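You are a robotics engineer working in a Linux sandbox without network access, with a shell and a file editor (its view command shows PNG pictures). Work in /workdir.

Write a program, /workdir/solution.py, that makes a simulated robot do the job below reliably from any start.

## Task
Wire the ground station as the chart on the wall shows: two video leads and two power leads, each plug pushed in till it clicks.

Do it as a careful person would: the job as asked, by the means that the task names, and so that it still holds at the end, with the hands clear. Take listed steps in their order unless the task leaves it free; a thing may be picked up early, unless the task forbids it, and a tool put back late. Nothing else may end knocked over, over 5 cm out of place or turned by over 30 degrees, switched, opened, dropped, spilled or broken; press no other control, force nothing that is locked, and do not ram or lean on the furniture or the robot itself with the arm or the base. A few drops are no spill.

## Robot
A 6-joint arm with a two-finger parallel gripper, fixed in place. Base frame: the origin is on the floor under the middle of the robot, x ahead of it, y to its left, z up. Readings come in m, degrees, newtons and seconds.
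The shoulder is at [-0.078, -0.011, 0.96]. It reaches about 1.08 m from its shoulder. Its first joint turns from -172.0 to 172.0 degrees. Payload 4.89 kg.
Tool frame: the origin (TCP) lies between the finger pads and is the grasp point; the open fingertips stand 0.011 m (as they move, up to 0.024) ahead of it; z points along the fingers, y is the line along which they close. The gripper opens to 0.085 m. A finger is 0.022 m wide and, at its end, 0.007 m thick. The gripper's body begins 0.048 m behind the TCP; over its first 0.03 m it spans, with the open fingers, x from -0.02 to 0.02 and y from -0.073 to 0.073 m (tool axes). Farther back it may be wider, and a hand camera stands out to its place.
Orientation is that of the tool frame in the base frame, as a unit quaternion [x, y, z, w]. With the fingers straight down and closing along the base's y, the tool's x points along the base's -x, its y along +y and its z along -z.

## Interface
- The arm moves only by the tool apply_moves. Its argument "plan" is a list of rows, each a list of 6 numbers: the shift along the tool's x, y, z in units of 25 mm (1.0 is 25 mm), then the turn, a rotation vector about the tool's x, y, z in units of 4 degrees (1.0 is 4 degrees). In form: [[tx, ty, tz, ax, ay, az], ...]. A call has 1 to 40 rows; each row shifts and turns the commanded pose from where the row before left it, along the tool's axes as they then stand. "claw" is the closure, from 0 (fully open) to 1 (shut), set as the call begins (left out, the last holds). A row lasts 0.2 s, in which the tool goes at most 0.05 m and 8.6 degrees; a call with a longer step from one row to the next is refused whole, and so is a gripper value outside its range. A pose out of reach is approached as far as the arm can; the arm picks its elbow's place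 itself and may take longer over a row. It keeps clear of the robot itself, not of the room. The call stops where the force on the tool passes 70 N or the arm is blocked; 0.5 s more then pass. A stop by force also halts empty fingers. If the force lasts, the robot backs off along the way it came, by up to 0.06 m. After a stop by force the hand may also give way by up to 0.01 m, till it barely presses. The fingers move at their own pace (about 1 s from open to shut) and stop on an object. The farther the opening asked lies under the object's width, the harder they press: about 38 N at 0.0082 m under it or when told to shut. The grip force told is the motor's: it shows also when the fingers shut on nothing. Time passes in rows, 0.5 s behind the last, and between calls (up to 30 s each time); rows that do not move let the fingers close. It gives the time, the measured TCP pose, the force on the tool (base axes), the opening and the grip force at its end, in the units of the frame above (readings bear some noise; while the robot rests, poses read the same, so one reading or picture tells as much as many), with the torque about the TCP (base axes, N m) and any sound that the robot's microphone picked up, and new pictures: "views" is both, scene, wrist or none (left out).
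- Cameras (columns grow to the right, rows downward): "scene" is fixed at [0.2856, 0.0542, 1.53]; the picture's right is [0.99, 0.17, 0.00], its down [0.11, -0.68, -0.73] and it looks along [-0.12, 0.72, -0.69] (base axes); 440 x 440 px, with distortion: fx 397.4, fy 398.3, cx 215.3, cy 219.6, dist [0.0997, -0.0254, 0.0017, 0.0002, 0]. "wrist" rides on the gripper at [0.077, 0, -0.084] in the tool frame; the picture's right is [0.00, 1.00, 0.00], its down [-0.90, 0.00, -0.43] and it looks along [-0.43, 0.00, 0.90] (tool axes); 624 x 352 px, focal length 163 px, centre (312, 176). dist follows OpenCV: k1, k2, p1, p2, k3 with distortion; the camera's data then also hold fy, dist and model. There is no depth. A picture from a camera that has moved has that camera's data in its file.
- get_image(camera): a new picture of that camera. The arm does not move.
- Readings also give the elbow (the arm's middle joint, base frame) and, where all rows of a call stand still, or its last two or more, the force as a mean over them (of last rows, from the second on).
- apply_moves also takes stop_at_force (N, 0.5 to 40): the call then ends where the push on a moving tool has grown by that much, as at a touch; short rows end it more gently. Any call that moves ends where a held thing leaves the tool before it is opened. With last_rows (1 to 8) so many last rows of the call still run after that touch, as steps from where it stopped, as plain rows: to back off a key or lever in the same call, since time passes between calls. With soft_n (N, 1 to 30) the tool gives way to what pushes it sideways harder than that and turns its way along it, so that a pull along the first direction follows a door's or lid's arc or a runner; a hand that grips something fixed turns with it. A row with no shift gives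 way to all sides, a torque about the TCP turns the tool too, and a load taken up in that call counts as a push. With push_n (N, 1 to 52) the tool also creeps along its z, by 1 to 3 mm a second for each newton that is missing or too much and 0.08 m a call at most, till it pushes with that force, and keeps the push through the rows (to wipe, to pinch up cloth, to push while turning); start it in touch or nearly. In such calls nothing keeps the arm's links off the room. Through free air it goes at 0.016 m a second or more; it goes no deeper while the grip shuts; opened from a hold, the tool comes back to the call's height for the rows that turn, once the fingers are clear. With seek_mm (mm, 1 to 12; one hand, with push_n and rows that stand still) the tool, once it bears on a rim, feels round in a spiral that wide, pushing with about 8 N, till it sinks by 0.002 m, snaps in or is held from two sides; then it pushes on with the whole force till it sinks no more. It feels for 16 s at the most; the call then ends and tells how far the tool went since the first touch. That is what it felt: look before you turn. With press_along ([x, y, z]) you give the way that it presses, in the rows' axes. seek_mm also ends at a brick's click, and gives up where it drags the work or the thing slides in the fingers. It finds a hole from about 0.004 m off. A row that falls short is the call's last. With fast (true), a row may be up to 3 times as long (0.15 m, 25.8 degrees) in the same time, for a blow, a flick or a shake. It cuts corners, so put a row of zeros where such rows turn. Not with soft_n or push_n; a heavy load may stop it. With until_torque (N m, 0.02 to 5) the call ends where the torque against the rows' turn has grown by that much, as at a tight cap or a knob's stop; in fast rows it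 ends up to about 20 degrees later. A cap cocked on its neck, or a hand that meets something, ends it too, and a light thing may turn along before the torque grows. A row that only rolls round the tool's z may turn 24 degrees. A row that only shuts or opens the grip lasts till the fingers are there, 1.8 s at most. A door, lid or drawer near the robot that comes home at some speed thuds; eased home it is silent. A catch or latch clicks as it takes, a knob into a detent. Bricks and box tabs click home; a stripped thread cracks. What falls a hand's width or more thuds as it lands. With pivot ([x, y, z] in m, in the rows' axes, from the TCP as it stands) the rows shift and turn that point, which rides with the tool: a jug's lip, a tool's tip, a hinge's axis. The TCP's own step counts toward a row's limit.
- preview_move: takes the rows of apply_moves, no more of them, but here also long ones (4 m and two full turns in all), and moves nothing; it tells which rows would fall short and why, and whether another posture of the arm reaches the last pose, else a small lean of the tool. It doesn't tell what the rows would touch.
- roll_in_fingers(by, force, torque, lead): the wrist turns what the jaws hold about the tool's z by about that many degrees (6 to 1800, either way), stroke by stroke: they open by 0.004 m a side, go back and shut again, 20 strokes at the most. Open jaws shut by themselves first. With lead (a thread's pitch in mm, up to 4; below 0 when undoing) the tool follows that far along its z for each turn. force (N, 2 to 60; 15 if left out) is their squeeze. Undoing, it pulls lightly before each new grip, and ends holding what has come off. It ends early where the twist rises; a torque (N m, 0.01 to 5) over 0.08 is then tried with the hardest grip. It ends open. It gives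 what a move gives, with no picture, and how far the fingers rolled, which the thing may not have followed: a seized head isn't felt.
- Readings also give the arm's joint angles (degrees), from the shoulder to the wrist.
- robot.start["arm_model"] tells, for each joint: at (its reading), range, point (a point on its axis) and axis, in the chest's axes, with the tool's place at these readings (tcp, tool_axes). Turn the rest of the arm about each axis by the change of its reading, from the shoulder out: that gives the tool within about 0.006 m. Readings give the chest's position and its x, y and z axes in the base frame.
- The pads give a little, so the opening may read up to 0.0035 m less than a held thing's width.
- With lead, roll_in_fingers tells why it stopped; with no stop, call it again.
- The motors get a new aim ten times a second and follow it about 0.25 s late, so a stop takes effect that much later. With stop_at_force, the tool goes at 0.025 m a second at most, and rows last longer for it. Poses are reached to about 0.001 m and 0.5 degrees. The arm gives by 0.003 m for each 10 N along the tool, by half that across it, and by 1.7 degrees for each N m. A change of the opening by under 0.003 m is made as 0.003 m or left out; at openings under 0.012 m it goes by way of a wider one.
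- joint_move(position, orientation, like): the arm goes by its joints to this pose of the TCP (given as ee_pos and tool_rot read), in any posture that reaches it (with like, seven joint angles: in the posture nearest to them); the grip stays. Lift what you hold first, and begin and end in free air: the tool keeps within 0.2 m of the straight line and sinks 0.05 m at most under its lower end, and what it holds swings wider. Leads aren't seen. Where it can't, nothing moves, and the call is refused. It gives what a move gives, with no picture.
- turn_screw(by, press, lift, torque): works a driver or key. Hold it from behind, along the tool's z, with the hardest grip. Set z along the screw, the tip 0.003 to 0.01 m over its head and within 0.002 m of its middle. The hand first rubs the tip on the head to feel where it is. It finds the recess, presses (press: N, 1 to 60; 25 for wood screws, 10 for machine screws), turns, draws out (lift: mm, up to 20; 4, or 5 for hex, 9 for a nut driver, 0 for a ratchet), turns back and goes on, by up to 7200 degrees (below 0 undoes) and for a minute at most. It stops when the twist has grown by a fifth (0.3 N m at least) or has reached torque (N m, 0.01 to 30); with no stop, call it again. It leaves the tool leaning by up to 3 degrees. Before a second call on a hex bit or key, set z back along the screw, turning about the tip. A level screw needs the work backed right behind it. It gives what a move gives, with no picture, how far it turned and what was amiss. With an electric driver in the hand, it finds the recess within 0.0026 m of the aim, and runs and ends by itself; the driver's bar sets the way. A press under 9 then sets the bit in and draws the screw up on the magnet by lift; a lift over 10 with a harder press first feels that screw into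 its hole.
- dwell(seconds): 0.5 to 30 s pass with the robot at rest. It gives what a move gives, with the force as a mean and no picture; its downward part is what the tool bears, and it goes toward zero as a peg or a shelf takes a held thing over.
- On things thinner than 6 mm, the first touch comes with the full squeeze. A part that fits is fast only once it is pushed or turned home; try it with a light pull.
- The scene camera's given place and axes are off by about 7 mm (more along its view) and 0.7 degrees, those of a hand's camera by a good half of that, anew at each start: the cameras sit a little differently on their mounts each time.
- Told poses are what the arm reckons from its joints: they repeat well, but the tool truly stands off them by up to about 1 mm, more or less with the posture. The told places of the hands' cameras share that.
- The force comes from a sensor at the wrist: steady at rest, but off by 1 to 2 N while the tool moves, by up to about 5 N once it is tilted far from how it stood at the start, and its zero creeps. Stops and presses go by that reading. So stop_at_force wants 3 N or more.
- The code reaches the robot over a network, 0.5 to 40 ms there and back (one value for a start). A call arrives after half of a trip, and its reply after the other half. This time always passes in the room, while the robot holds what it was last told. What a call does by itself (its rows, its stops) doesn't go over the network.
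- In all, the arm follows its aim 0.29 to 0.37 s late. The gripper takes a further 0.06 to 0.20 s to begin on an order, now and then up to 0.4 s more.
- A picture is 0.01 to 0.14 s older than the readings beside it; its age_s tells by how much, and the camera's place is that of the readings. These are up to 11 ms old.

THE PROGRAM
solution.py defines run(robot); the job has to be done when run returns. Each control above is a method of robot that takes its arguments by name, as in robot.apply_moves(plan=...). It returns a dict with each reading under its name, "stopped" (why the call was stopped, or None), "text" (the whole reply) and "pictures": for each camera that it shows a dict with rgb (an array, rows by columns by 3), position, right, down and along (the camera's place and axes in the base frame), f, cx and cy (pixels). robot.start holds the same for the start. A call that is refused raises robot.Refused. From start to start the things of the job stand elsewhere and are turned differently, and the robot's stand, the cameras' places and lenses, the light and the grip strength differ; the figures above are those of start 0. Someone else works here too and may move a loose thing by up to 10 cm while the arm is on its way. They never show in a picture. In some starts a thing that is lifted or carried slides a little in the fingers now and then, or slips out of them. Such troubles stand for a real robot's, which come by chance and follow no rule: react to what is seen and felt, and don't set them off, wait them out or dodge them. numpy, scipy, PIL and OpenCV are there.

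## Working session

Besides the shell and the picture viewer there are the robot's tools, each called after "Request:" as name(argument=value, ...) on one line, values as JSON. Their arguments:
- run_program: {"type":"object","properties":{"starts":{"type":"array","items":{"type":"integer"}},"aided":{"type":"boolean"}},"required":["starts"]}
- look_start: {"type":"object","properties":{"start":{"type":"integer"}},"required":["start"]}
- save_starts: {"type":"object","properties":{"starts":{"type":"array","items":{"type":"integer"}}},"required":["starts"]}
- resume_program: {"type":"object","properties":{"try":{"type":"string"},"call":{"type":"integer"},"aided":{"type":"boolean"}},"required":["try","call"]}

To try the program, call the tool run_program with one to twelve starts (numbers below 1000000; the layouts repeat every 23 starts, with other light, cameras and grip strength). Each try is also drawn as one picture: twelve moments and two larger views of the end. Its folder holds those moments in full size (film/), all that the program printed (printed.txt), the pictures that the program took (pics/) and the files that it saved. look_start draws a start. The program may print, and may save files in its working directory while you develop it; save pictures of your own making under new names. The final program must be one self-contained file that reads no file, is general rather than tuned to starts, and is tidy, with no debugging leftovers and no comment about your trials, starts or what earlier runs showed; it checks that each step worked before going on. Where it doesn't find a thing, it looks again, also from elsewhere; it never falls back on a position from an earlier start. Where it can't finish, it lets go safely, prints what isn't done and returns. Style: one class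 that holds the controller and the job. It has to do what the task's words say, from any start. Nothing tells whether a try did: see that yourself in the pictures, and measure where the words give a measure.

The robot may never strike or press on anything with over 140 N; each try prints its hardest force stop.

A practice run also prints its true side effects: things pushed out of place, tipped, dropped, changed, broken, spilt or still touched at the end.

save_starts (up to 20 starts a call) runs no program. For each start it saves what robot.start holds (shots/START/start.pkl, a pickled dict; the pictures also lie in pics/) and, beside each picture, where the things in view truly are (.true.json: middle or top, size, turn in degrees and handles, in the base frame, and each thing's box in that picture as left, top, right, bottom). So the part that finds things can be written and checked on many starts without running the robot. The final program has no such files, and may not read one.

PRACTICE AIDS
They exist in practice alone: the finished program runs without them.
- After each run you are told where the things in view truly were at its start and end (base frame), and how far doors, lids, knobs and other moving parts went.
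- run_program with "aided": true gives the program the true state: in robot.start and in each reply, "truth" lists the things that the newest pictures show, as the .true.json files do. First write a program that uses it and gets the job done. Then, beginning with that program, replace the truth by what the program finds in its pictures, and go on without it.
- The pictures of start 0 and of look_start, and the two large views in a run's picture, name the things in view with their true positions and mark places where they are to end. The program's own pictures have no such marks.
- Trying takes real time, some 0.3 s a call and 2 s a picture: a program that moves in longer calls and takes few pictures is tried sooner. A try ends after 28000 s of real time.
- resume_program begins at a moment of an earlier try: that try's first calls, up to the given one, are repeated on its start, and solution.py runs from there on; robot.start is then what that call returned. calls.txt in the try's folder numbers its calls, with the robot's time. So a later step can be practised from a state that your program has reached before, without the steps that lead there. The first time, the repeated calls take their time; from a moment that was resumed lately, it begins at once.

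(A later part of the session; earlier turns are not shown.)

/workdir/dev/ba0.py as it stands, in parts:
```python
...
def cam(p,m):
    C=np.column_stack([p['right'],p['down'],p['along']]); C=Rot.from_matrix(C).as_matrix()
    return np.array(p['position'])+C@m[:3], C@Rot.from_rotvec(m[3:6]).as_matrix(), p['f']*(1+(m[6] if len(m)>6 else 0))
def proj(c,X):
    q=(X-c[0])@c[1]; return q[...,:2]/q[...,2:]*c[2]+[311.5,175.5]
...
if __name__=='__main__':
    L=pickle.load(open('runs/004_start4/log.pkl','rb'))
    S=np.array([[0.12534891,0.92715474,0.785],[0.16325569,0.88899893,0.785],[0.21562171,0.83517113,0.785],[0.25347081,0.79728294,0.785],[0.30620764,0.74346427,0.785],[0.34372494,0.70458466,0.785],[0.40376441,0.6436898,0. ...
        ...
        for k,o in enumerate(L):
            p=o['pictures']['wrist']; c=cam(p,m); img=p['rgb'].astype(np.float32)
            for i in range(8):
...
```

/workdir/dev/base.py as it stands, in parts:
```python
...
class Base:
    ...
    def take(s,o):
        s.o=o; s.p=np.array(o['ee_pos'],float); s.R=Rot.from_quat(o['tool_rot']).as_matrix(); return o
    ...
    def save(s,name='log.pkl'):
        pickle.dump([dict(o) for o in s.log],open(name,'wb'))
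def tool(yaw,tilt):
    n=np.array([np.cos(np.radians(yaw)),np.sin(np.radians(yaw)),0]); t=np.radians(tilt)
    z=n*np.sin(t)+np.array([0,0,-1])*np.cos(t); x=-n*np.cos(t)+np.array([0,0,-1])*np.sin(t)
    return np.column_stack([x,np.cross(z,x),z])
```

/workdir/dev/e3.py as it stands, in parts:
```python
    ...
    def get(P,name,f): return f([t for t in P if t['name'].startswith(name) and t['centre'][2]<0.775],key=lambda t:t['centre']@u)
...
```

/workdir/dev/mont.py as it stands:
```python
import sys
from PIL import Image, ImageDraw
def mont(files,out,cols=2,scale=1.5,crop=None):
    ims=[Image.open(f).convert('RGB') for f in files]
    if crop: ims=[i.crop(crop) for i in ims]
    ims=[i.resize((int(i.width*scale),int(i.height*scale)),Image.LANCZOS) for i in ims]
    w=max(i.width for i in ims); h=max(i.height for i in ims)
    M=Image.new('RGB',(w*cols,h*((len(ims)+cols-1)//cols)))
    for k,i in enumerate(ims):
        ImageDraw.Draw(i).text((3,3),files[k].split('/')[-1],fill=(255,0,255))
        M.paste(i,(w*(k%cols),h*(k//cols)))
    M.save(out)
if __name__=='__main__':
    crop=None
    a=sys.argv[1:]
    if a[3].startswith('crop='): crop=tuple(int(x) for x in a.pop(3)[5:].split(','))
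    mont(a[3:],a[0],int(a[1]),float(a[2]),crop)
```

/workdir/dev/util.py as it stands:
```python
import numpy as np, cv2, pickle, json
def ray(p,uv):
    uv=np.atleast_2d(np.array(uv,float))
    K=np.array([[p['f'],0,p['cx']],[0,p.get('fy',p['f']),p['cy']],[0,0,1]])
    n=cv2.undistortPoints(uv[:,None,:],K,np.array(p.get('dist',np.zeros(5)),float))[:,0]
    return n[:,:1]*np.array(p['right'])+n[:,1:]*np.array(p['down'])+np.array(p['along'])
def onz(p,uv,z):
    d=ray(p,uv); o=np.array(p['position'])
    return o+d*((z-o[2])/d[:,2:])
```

Request:
run_program(starts=[4], aided=true)

```text
start 4: the program ran to its end; ended at 97 s after 40 calls; force stops 0; side effects: none; picture: runs/006_start4/film.png
truly, at the start (base frame, m): yellow video lead middle [0.197, 0.5, 0.743]; yellow video plug middle [0.296, 0.565, 0.746], turned -68.0 degrees; yellow video plug middle [0.314, 0.522, 0.746], turned -68.0 degrees; white video lead middle [0.11, 0.652, 0.743]; white video plug middle [0.162, 0.759, 0.746], turned -37.0 degrees; white video plug middle [0.198, 0.732, 0.746], turned -37.0 degrees; red power lead middle [0.132, 0.566, 0.743]; red power plug middle [0.205, 0.658, 0.746], turned -50.0 degrees; red power plug middle [0.234, 0.623, 0.746], turned -50.0 degrees; green power lead middle [-0.007, 0.756, 0.743]; green power plug middle [0.091, 0.819, 0.746], turned -69.0 degrees; green power plug middle [0.108, 0.776, 0.746], turned -69.0 degrees
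truly, at the end (base frame, m): yellow video lead middle [0.078, 0.763, 0.763]; yellow video plug middle [0.117, 0.882, 0.786], turned -45.0 degrees; yellow video plug middle [0.203, 0.791, 0.786], turned -45.0 degrees; white video lead middle [0.11, 0.652, 0.743]; white video plug middle [0.162, 0.759, 0.746], turned -37.0 degrees; white video plug middle [0.198, 0.732, 0.746], turned -37.0 degrees; red power lead middle [0.28, 0.359, 0.743]; red power plug middle [0.384, 0.468, 0.748], turned -48.0 degrees; red power plug middle [0.344, 0.37, 0.746], turned -24.0 degrees; green power lead middle [-0.007, 0.756, 0.743]; green power plug middle [0.091, 0.819, 0.746], turned -69.0 degrees; green power plug middle [0.108, 0.776, 0.746], turned -69.0 degrees
.0, 28.3] 59.0
go [0.196 0.537 0.99 ] err mm [-1.7 -2.4 -1.9] deg [ 0.18 -0.58 -0.52] F [-0.8, 0.5, 0.3] w 0.0132 33.0 None None [63.8, 5.9, 0.0, 111.2, 128.8, 94.3, 18.9] 62.5
go [0.2667 0.4662 1.19  ] err mm [-4.1 -4.1 -2.5] deg [ 0.13 -0.48 -0.52] F [-0.7, 0.5, -0.4] w 0.0127 33.0 None None [51.9, -7.0, 0.0, 94.0, 99.3, 91.8, 7.2] 66.2
go [0.2667 0.4662 1.19  ] err mm [-4.1 -4.1 -2.6] deg [ 0.18 -0.58 -0.52] F [-0.9, 0.7, -0.6] w 0.0127 33.3 None None [51.9, -7.0, 0.0, 94.0, 99.3, 91.9, 7.2] 69.2
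go [0.4292 0.4166 1.19  ] err mm [-4.1 -5.5 -1.4] deg [ 0.18 -0.58 -0.52] F [-1.2, 0.3, -0.4] w 0.0127 33.1 None None [33.3, -1.3, 0.0, 88.6, 99.5, 87.9, -10.9] 72.3
go [0.4292 0.4166 1.19  ] err mm [-3.9 -5.9 -1.4] deg [ 0.18 -0.58 -0.52] F [-1.2, 0.4, 0.0] w 0.0127 33.0 None None [33.3, -1.4, 0.0, 88.6, 99.5, 87.9, -11.0] 75.2
go [0.4292 0.4166 1.12  ] err mm [-3.9 -5.8 -1.4] deg [ 0.13 -0.48 -0.52] F [-0.6, 0.2, 0.8] w 0.0127 32.6 None None [33.3, -0.9, 0.0, 98.4, 109.8, 87.9, -11.0] 77.4
go [0.3019 0.2894 0.99  ] err mm [-2.9 -2.9 -3.6] deg [ 0.13 -0.48 -0.52] F [0.0, 0.6, 0.2] w 0.0127 33.3 None None [26.6, -23.4, 0.0, 135.6, 124.1, 86.5, -17.5] 82.7
go [0.2524 0.3389 0.86  ] err mm [-1.4 -1.3 -3.7] deg [ 0.49 -0.45 -0.49] F [-1.0, -0.1, 1.0] w 0.0127 33.2 None None [39.6, -3.2, 0.0, 146.3, 155.8, 88.9, -4.8] 86.4
go [0.3798 0.4661 0.77  ] err mm [ 0.3 -1.7 -2. ] deg [ 0.49 -0.45 -0.49] F [-0.5, 0.3, 0.2] w 0.0127 32.5 None None [41.4, 30.0, 0.0, 122.0, 164.6, 89.3, -3.0] 91.4
go [0.3798 0.4661 0.77  ] err mm [ 0.4 -1.7 -2. ] deg [ 0.49 -0.45 -0.49] F [-0.4, 0.3, 0.3] w 0.0259 0.0 None None [41.4, 30.0, 0.0, 122.0, 164.6, 89.3, -3.0] 92.7
go [0.3798 0.4661 0.82  ] err mm [ 0.3 -1.9 -2. ] deg [ 0.49 -0.45 -0.49] F [-0.9, 0.3, 0.1] w 0.0259 0.1 None None [41.4, 23.2, 0.0, 121.1, 157.0, 89.3, -3.0] 93.8
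go [0.1749 0.6289 0.96  ] err mm [ 0.2 -1.2 -2.6] deg [ 0.11 -0.57 -0.43] F [0.0, 0.6, -0.1] w 0.0259 0.1 None None [67.6, 22.4, 0.0, 90.7, 113.5, 90.4, 23.2] 96.5
    yellow video plug [0.    0.012 0.046] 0.04999999999999716 90
    yellow video plug [0.125 0.016 0.046] 0.04999999999999716 90
    white video plug [0.119 0.067 0.006] 8.049999999999997 90
    white video plug [0.163 0.061 0.006] 8.049999999999997 90
    red power plug [0.482 0.116 0.008] -2.950000000000003 85
    red power plug [0.523 0.213 0.006] 21.049999999999997 90
    green power plug [0.026 0.075 0.006] -23.950000000000003 90
    green power plug [0.069 0.093 0.006] -23.950000000000003 90
```

```bash
cd /workdir; R=$(ls -d runs/*|tail -1); grep -v "^go" $R/printed.txt; ls $R/pics/*.png | tr '\n' ' '
```

```text
    yellow video plug [0.351 0.109 0.006] -22.950000000000003 90
    yellow video plug [0.394 0.127 0.006] -22.950000000000003 90
    white video plug [0.119 0.067 0.006] 8.049999999999997 90
    white video plug [0.163 0.061 0.006] 8.049999999999997 90
    red power plug [0.221 0.108 0.006] -4.950000000000003 90
    red power plug [0.266 0.112 0.006] -4.950000000000003 90
    green power plug [0.026 0.075 0.006] -23.950000000000003 90
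    green power plug [0.069 0.093 0.006] -23.950000000000003 90
heard snap 0.014169989543821145
    yellow video plug [0.    0.012 0.046] 0.04999999999999716 89
    yellow video plug [0.33  0.134 0.007] -82.95 87
    white video plug [0.119 0.067 0.006] 8.049999999999997 90
    white video plug [0.163 0.061 0.006] 8.049999999999997 90
    red power plug [0.221 0.108 0.006] -4.950000000000003 90
    red power plug [0.266 0.112 0.006] -4.950000000000003 90
    green power plug [0.026 0.075 0.006] -23.950000000000003 90
    green power plug [0.069 0.093 0.006] -23.950000000000003 90
heard None 0.010981831983127126
    yellow video plug [0.    0.012 0.046] 0.04999999999999716 90
    yellow video plug [0.125 0.016 0.046] 0.04999999999999716 90
    white video plug [0.119 0.067 0.006] 8.049999999999997 90
    white video plug [0.163 0.061 0.006] 8.049999999999997 90
    red power plug [0.221 0.108 0.006] -4.950000000000003 90
    red power plug [0.266 0.112 0.006] -4.950000000000003 90
    green power plug [0.026 0.075 0.006] -23.950000000000003 90
    green power plug [0.069 0.093 0.006] -23.950000000000003 90
    yellow video plug [0.    0.012 0.046] 0.04999999999999716 90
    yellow video plug [0.125 0.016 0.046] 0.04999999999999716 90
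    white video plug [0.119 0.067 0.006] 8.049999999999997 90
    white video plug [0.163 0.061 0.006] 8.049999999999997 90
    red power plug [0.482 0.116 0.008] -2.950000000000003 85
    red power plug [0.523 0.213 0.006] 21.049999999999997 90
    green power plug [0.026 0.075 0.006] -23.950000000000003 90
    green power plug [0.069 0.093 0.006] -23.950000000000003 90
runs/006_start4/pics/000_scene.png runs/006_start4/pics/000_wrist.png runs/006_start4/pics/001_scene.png runs/006_start4/pics/001_wrist.png runs/006_start4/pics/002_wrist.png runs/006_start4/pics/004_wrist.png runs/006_start4/pics/008_scene.png runs/006_start4/pics/008_wrist.png runs/006_start4/pics/010_wrist.png runs/006_start4/pics/015_scene.png runs/006_start4/pics/015_wrist.png runs/006_start4/pics/016_wrist.png runs/006_start4/pics/019_wrist.png runs/006_start4/pics/024_wrist.png runs/006_start4/pics/029_scene.png runs/006_start4/pics/029_wrist.png runs/006_start4/pics/030_wrist.png runs/006_start4/pics/032_wrist.png runs/006_start4/pics/035_scene.png runs/006_start4/pics/035_wrist.png runs/006_start4/pics/036_scene.png runs/006_start4/pics/036_wrist.png runs/006_start4/pics/037_scene.png runs/006_start4/pics/037_wrist.png runs/006_start4/pics/038_scene.png runs/006_start4/pics/038_wrist.png runs/006_start4/pics/039_scene.png runs/006_start4/pics/039_wrist.png runs/006_start4/pics/040_scene.png runs/006_start4/pics/040_wrist.png runs/006_start4/pics/041_scene.png runs/006_start4/pics/041_wrist.png runs/006_start4/pics/042_scene.png runs/006_start4/pics/042_wrist.png runs/006_start4/pics/043_scene.png runs/006_start4/pics/043_wrist.png runs/006_start4/pics/046_scene.png runs/006_start4/pics/046_wrist.png 
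```

```bash
cd /workdir; P=runs/006_start4/pics; python3 dev/mont.py v/a.png 2 1.5 $P/{008,015,016,029,035,036,039,046}_wrist.png;  python3 dev/mont.py v/b.png 4 1.1 $P/{008,015,029,035,036,037,038,039,040,041,042,046}_scene.png; sed -n 18,45p runs/006_start4/printed.txt | cut -c1-200
```

```text
go [0.1185 0.883  0.8066] err mm [-7.4 -6.5  0.2] deg [-0.48  0.25  0.07] F [-3.9, 0.0, 0.0] w 0.0127 32.5 stopped in row 12: the force on the tool changed by as much as was asked; the commanded pose 
heard snap 0.014169989543821145
go [0.1104 0.8758 0.8068] err mm [ 1.5 -0.5  0.9] deg [ 0.51 -0.04  0.03] F [-0.7, 0.7, 0.3] w 0.0259 0.1 None None [79.6, 59.7, 0.0, 52.3, 121.9, 96.6, 34.0] 23.9
go [0.0977 0.8612 0.8677] err mm [ 1.1 -1.2  0.8] deg [ 0.55 -0.14  0.03] F [-0.5, 0.2, 0.9] w 0.0259 0.0 None None [80.4, 53.7, 0.0, 54.7, 118.3, 96.7, 34.7] 25.2
go [0.1749 0.6289 0.96  ] err mm [ 0.2 -2.3 -1.5] deg [ 0.7  -0.2   0.08] F [-0.2, -0.2, 0.6] w 0.0259 0.0 None None [67.4, 22.1, 0.0, 91.1, 113.9, 90.0, 22.5] 27.7
    yellow video plug [0.    0.012 0.046] 0.04999999999999716 89
    yellow video plug [0.33  0.134 0.007] -82.95 87
    white video plug [0.119 0.067 0.006] 8.049999999999997 90
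    white video plug [0.163 0.061 0.006] 8.049999999999997 90
    red power plug [0.221 0.108 0.006] -4.950000000000003 90
    red power plug [0.266 0.112 0.006] -4.950000000000003 90
    green power plug [0.026 0.075 0.006] -23.950000000000003 90
    green power plug [0.069 0.093 0.006] -23.950000000000003 90
go [0.2569 0.5675 0.8168] err mm [ 0.6 -0.8 -1.4] deg [ 0.42 -0.3  -0.35] F [-1.1, -0.5, 0.1] w 0.0259 0.1 None None [62.7, 30.7, 0.0, 102.8, 131.7, 101.8, 101.2] 30.8
go [0.2569 0.5675 0.7668] err mm [ 1.6 -0.7 -1.2] deg [ 0.52 -0.32 -0.19] F [-0.6, -1.1, 1.4] w 0.0259 0.0 None None [62.6, 35.8, 0.0, 104.0, 138.0, 101.9, 101.1] 33.0
go [0.2569 0.5675 0.7668] err mm [ 0.3 -1.  -0.7] deg [ 0.41 -0.29 -0.2 ] F [-0.7, -1.2, 1.4] w 0.0132 33.0 None None [62.7, 35.7, 0.0, 104.0, 137.9, 101.9, 101.2] 34.3
go [0.2569 0.5675 0.8168] err mm [ 0.5 -1.2 -1.7] deg [ 0.41 -0.29 -0.2 ] F [-1.1, -0.8, -0.8] w 0.0127 32.8 None None [62.7, 30.7, 0.0, 102.8, 131.8, 101.9, 101.2] 36.2
go [0.2569 0.5675 0.8468] err mm [ 0.3 -1.  -1.9] deg [ 0.6  -0.17 -0.2 ] F [-0.6, 0.4, 0.6] w 0.0132 32.9 None None [59.1, 24.0, 0.0, 113.3, 149.5, 92.8, 14.0] 39.3
go [0.1689 0.7564 0.8356] err mm [ 0.5 -0.9 -0.1] deg [ 0.45 -0.11 -0.21] F [-0.4, -0.1, 0.8] w 0.0132 32.7 None None [73.5, 42.5, 0.0, 81.8, 135.3, 95.7, 28.2] 42.8
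go [0.1831 0.7705 0.8056] err mm [ 0.3 -0.8  0.1] deg [ 0.45 -0.11 -0.21] F [-1.0, 0.2, 0.8] w 0.0132 33.0 None None [72.7, 46.6, 0.0, 79.2, 136.9, 95.5, 27.4] 44.1
go [0.2072 0.7946 0.8056] err mm [-9.7 -8.8  0.4] deg [0.13 0.24 0.26] F [-4.1, -0.9, 0.9] w 0.0127 32.9 stopped in row 12: the force on the tool changed by as much as was asked; the commanded pose no
heard None 0.010981831983127126
go [0.1968 0.7851 0.806 ] err mm [ 1.5 -0.5  0.1] deg [ 0.51 -0.51 -0.47] F [-1.0, 0.1, 0.7] w 0.0259 0.0 None None [72.0, 48.5, 0.0, 75.5, 135.3, 95.5, 26.8] 48.5
go [0.1841 0.7705 0.8661] err mm [ 0.6 -1.5 -0.8] deg [ 0.51 -0.51 -0.47] F [-0.5, 0.7, 0.2] w 0.0259 0.1 None None [72.7, 42.1, 0.0, 77.5, 131.0, 95.7, 27.4] 49.8
go [0.1749 0.6289 0.96  ] err mm [-1.3 -2.4 -2.1] deg [ 0.37 -0.59 -0.39] F [-0.1, 0.0, 0.3] w 0.0259 0.0 None None [67.8, 22.1, 0.0, 91.1, 113.8, 90.5, 23.2] 51.7
    yellow video plug [0.    0.012 0.046] 0.04999999999999716 90
    yellow video plug [0.125 0.016 0.046] 0.04999999999999716 90
    white video plug [0.119 0.067 0.006] 8.049999999999997 90
```

View /workdir/v/a.png

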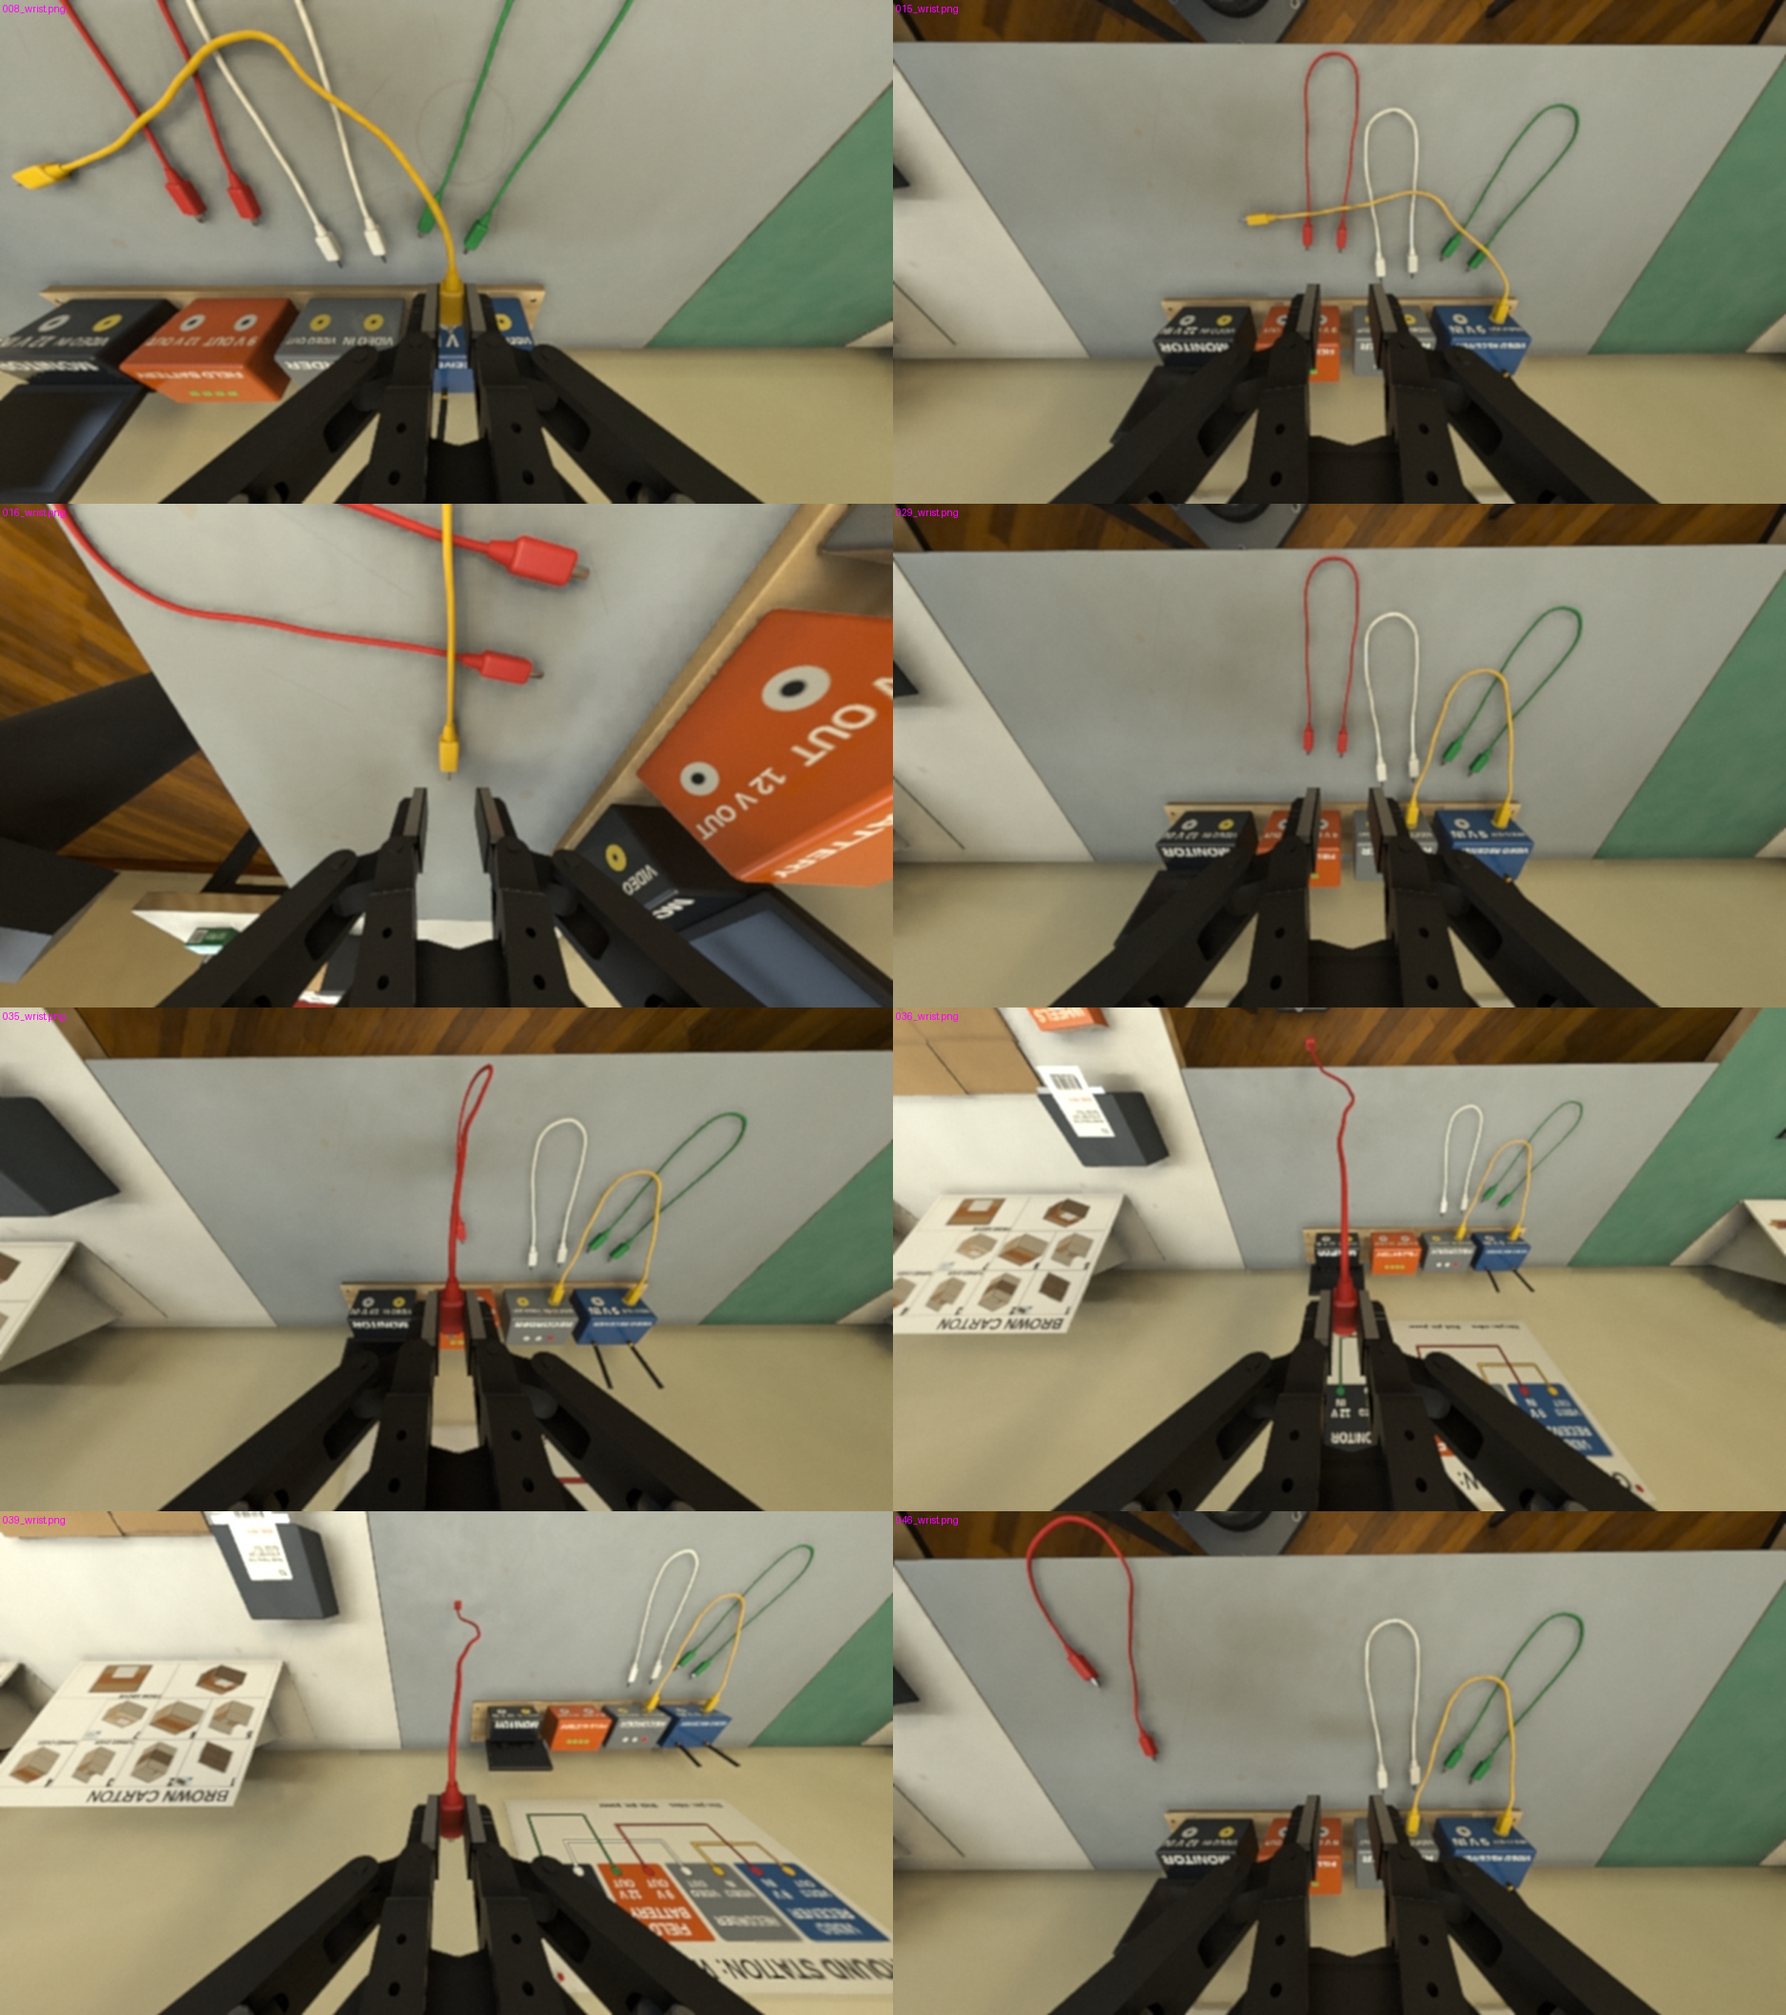

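View /workdir/v/b.png

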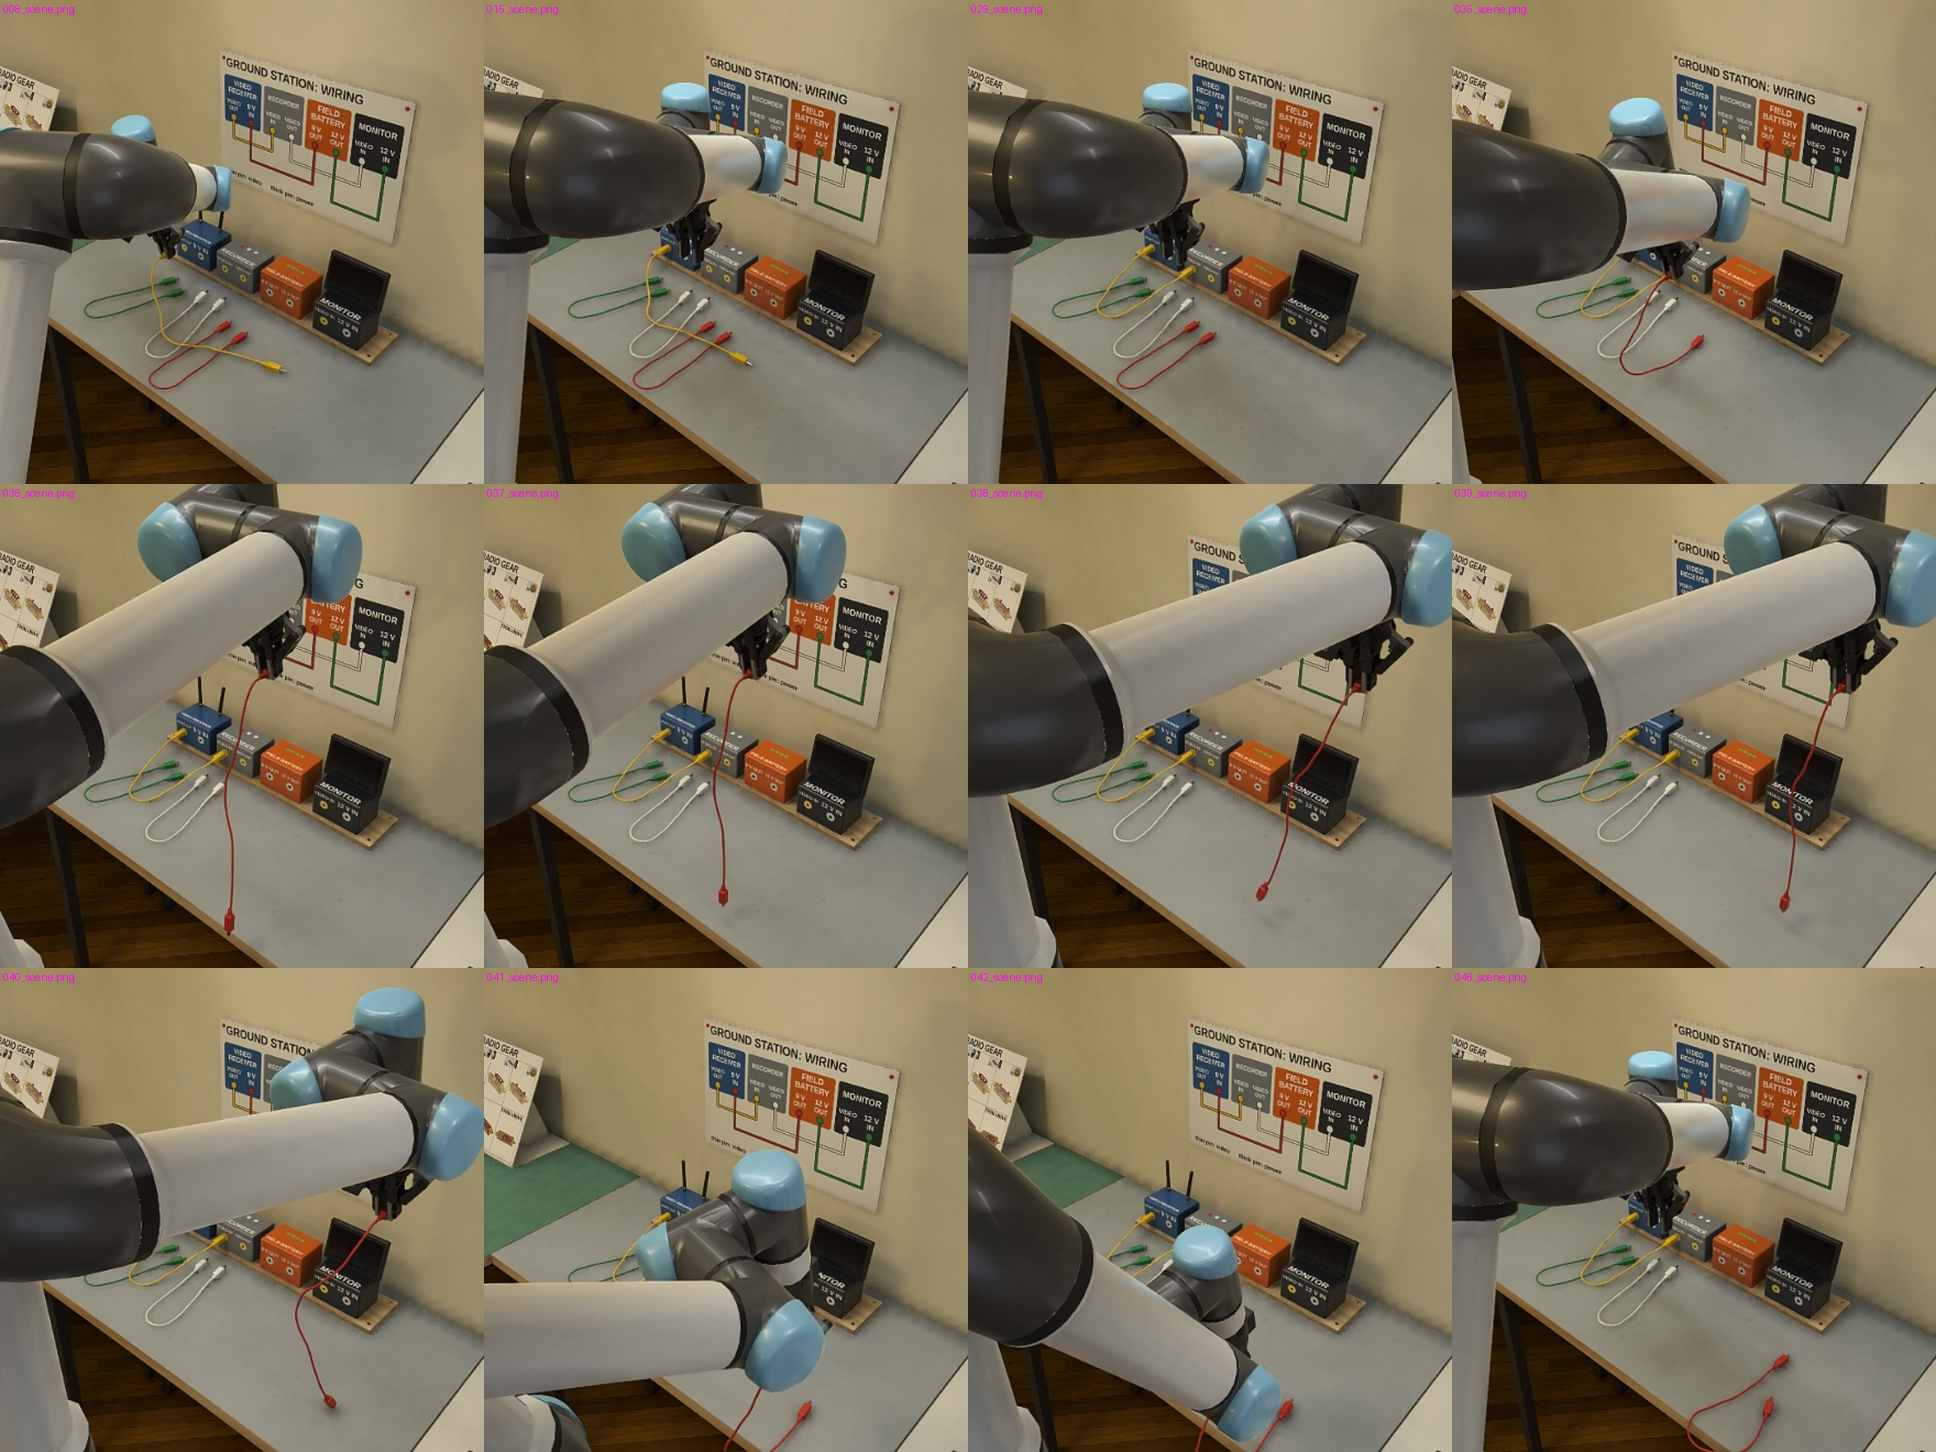

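```bash
cd /workdir; cat > dev/t2.py <<'E'
from ba0 import *
L=pickle.load(open('runs/004_start4/log.pkl','rb')); L2=pickle.load(open('runs/006_start4/log.pkl','rb'))
m=np.array([-.002909,-.002638,.001689,*np.radians([0.0248,0.0944,0.0041]),0])
S0=np.array([0.1256,0.8906,0.786]); yaw=44.95; n=np.array([np.cos(np.radians(yaw)),np.sin(np.radians(yaw)),0]); u=np.cross(n,Z); O=S0-Z*0.046
def rect(p,o,a,b,ra,rb,k=2500,gain=1.4):
    c=cam(p,m); A=np.arange(ra[0]*k,ra[1]*k)/k; B=np.arange(rb[1]*k,rb[0]*k,-1)/k
    P=o+A[None,:,None]*a+B[:,None,None]*b
    uv=proj(c,P).astype(np.float32); I=cv2.remap(p['rgb'],uv[...,0],uv[...,1],cv2.INTER_CUBIC); I=np.clip(I*gain,0,255).astype(np.uint8)
    for x in np.arange(-1,1,0.05):
        X=int(round((x-ra[0])*k)); cv2.line(I,(X,0),(X,12),(255,0,255),1); cv2.putText(I,'%d'%round(x*1000),(X+2,22),0,0.4,(255,0,255))
    for y in np.arange(-1,1,0.02):
        Y=int(round((rb[1]-y)*k)); cv2.line(I,(0,Y),(12,Y),(255,0,255),1); cv2.putText(I,'%d'%round(y*1000),(14,Y+4),0,0.4,(255,0,255))
    return I
W=lambda k,LL=L:LL[k]['pictures']['wrist']
ims=[rect(W(2),O,u,Z,(-0.1,0.55),(-0.01,0.11)),rect(W(0),O+Z*0.08,u,n,(-0.1,0.55),(-0.03,0.15)),rect(W(0),O,u,n,(-0.1,0.55),(-0.03,0.2))]
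cv2.imwrite('v/a.png',np.vstack(ims)[...,::-1])
P=[o['pictures']['wrist'] for o in L2 if 'wrist' in o.get('pictures',{})]
for i,p in enumerate(P): print(i,((p['position']-O)@np.array([u,n,Z]).T).round(3))
import sys
D=0.155
ims=[rect(P[i],O+n*D,u,Z,(-0.15,0.6),(0.0,0.55),k=1200) for i in (11,13,15)]
d=pickle.load(open('shots/4/start.pkl','rb'))
cv2.imwrite('v/b.png',np.vstack(ims)[...,::-1])
E
python3 dev/t2.py
```

```text
0 [ 0.22  -0.226  0.306]
1 [ 0.312 -0.203  0.144]
2 [ 0.312 -0.203  0.094]
3 [ 0.051 -0.192  0.189]
4 [ 0.002 -0.136  0.135]
5 [ 0.222 -0.229  0.303]
6 [ 0.231 -0.147  0.143]
7 [ 0.231 -0.147  0.093]
8 [ 0.127 -0.138  0.132]
9 [ 0.22  -0.231  0.302]
10 [ 0.213 -0.209  0.142]
11 [ 0.214 -0.208  0.092]
12 [ 0.299 -0.296  0.315]
13 [ 0.399 -0.299  0.514]
14 [ 0.399 -0.299  0.514]
15 [ 0.55  -0.22   0.515]
16 [ 0.55  -0.221  0.515]
17 [ 0.55  -0.22   0.445]
18 [ 0.55  -0.397  0.313]
19 [ 0.479 -0.396  0.183]
20 [ 0.481 -0.215  0.095]
21 [ 0.221 -0.228  0.302]
```

View /workdir/v/a.png

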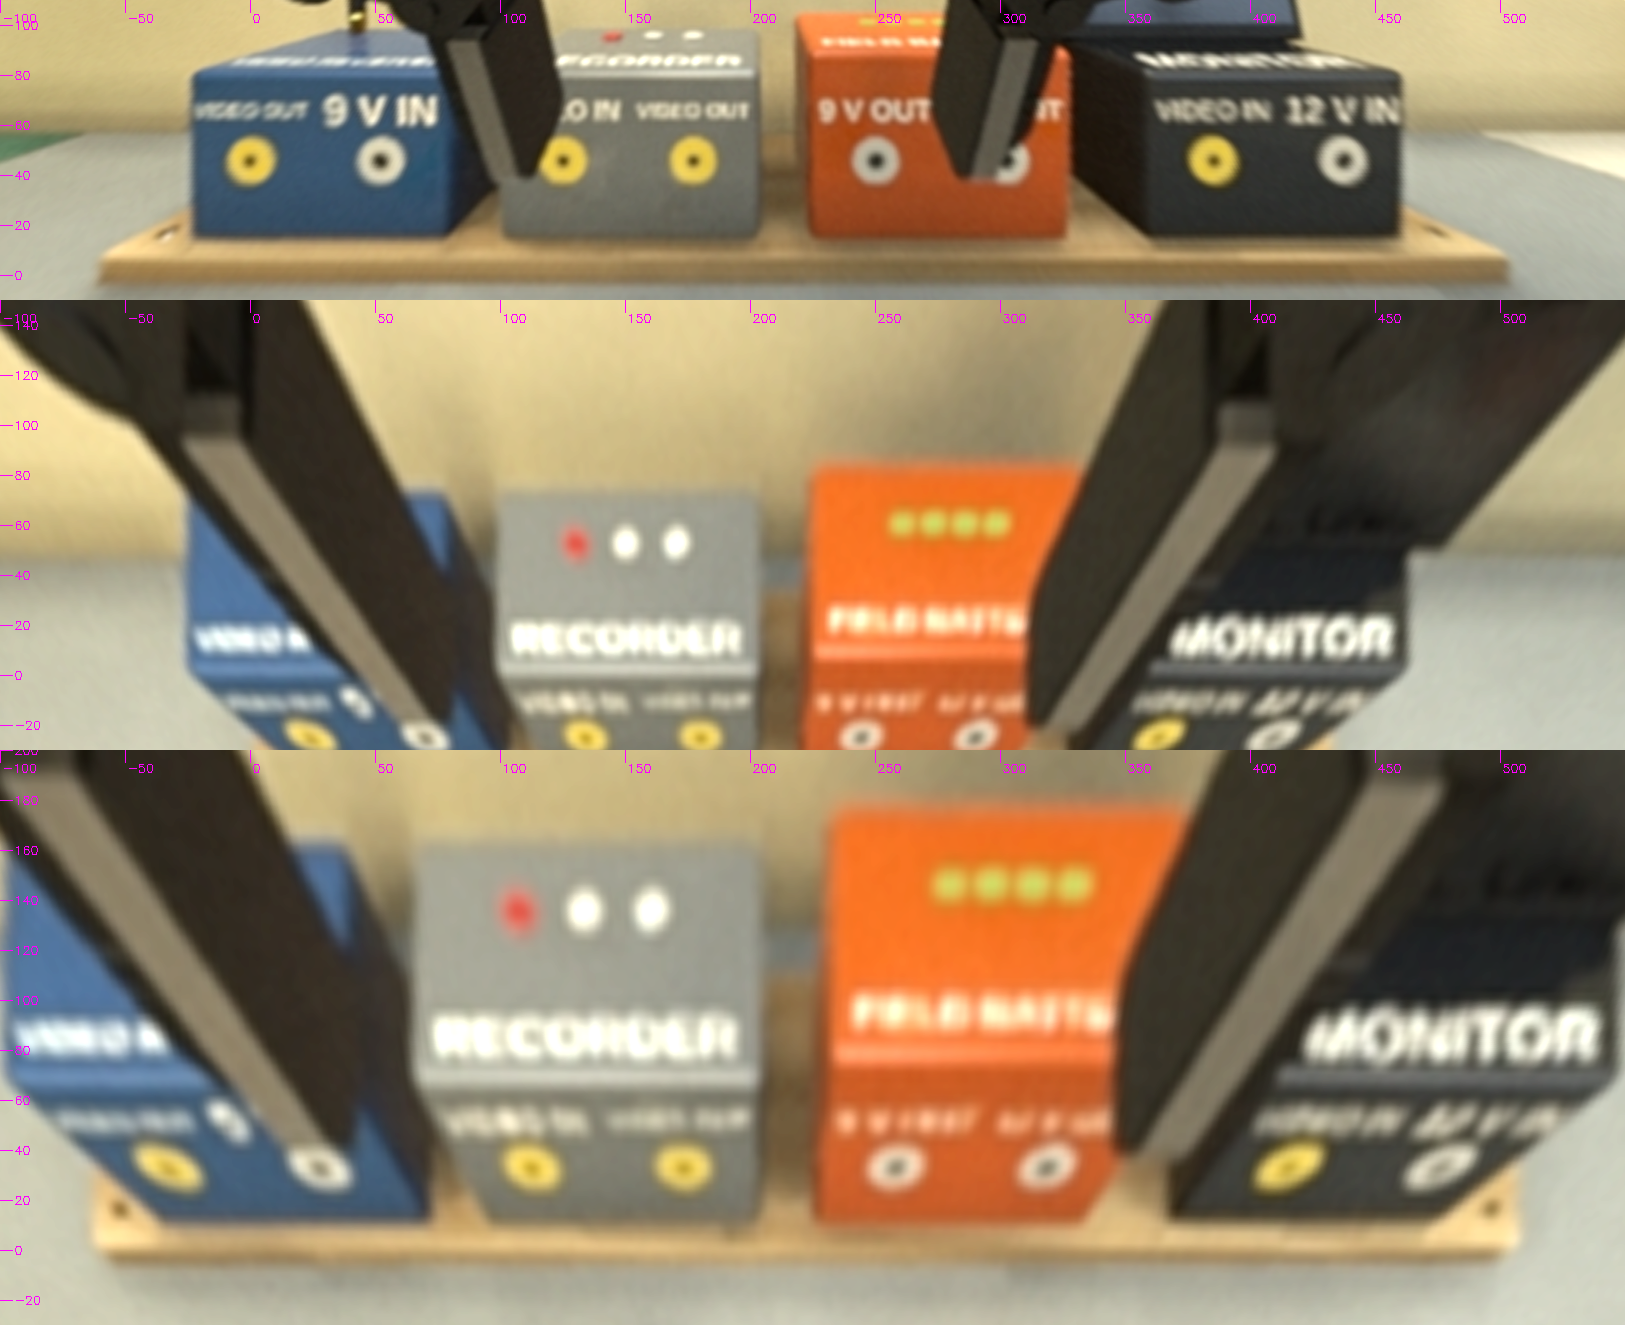

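View /workdir/v/b.png

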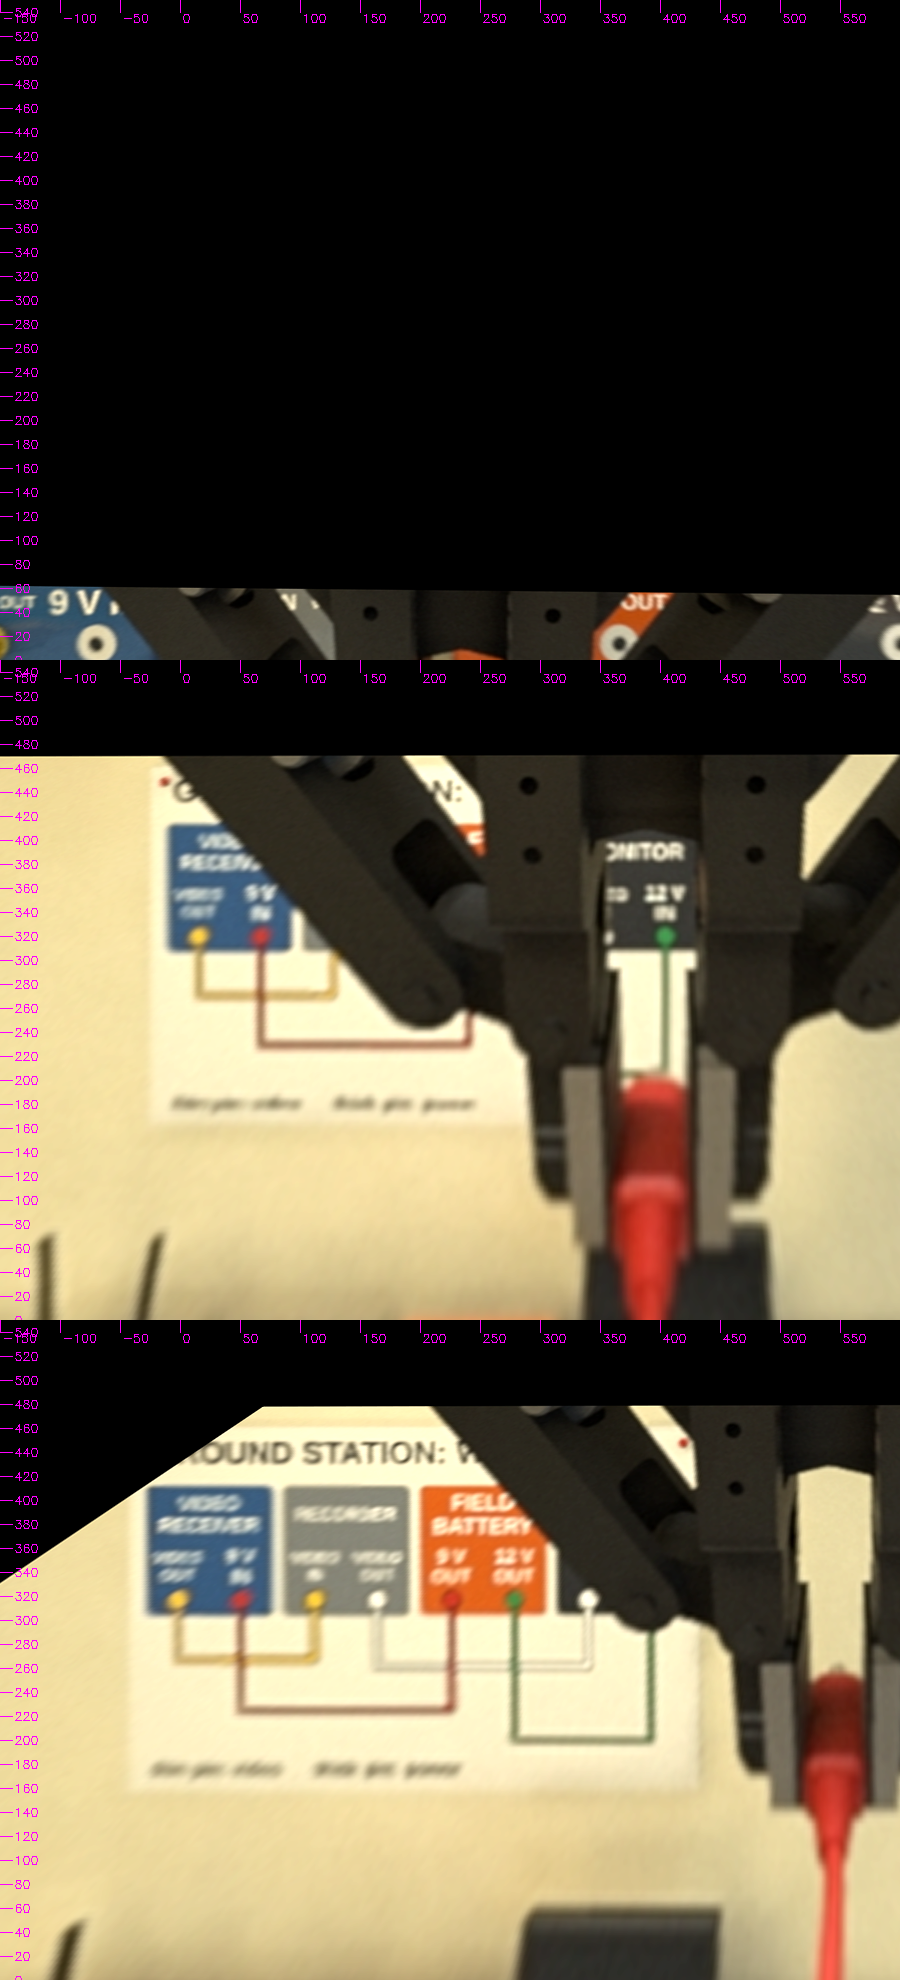

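```bash
cd /workdir; cat > dev/e4.py <<'E'
Z=np.array([0,0,1.])
class B2(Base):
    def go(s,p,R=None,**kw):
        R=s.cR if R is None else R
        s.cp,s.cR=s.p.copy(),s.R.copy()
        return Base.go(s,p,R,**kw)
def run(robot):
    b=B2(robot)
    S0=np.array([0.1256,0.8906,0.786]); yaw=44.95; n=np.array([np.cos(np.radians(yaw)),np.sin(np.radians(yaw)),0]); u=np.cross(n,Z)
    S=[S0+u*s/1000 for s in (0,52,125,177,250,302,385,437)]
    T=12
    def pick(c,py,video):
        R=tool(py,T); d=np.array([np.cos(np.radians(py)),np.sin(np.radians(py)),0]); c=np.array(c)
        c=c-(0.002 if video else 0)*d
        tip=c-0.002*d; tip[2]=0.74+0.001+0.011*np.sin(np.radians(T)); g=tip-R[:,2]*0.024
        b.go(g+Z*0.03,R,claw=0.7)
        b.go(g,R,step=0.01,still=1)
        b.go(g,R,claw=1)
        ih=b.R.T@(c+(0.028 if video else 0.024)*d-b.p); ih[1]=0
        b.go(g+Z*0.045,R,step=0.01)
        return ih
    def trial(ih,k,du,dz,pitch=0,deep=0.009):
        R=tool(yaw,T+pitch); h=S[k]-R@ih+(u*du+Z*dz)/1000
        b.go(h-n*0.005,R,step=0.015); b.go(h-n*0.004,R)
        e=(b.p+b.R@ih-S[k])*1000
        b.go(h+n*deep,R,step=0.002,stop_at_force=12); e2=(b.p+b.R@ih-S[k])*1000
        print('## off',du,dz,pitch,'true',round(e@u,1),round(e[2],1),'-> depth',round(e2@n,1),round(e2@u,1),round(e2[2],1),bool(b.o['stopped']),np.round(np.array([u,n,Z])@b.o['force'],1),b.o.get('heard'))
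        b.go(b.p-n*(e2@n/1000+0.004),R,step=0.005)
    for c,py,video,k in [((0.198,0.732,0.7465),53,True,3),((0.234,0.623,0.7465),40,False,4)]:
        ih=pick(c,py,video)
        for du,dz,p in [(0,0,0),(0,1,0),(0,-1,0),(0,1.7,0),(0,-1.7,0),(0,2.5,0),(0,-2.5,0),(1.5,0,0),(-1.5,0,0),(2.5,0,0),(-2.5,0,0),(0,0,4),(0,0,-4),(0,0,8)]:
            trial(ih,k,du,dz,p,0.008 if video else 0.006)
        R=tool(yaw,T); h=S[k]-R@ih+(u*1+Z*3.5)/1000
        b.go(h-n*0.004,R,step=0.015); b.go(h-n*0.002,R,views='wrist')
        o=b.take(robot.apply_moves(plan=[[0]*6]*5,push_n=25,seek_mm=5,press_along=[float(x) for x in b.R.T@n],views='wrist')); print(o['text']); e2=(b.p+b.R@ih-S[k])*1000; print('##',e2@n,e2@u,e2[2])
        b.go(b.p,R,claw=0.7,still=2)
        b.go(b.p+Z*0.06-n*0.02,R,views='wrist')
    b.save()
E
cat dev/base.py dev/e4.py > solution.py
```

```text
(no output)
```

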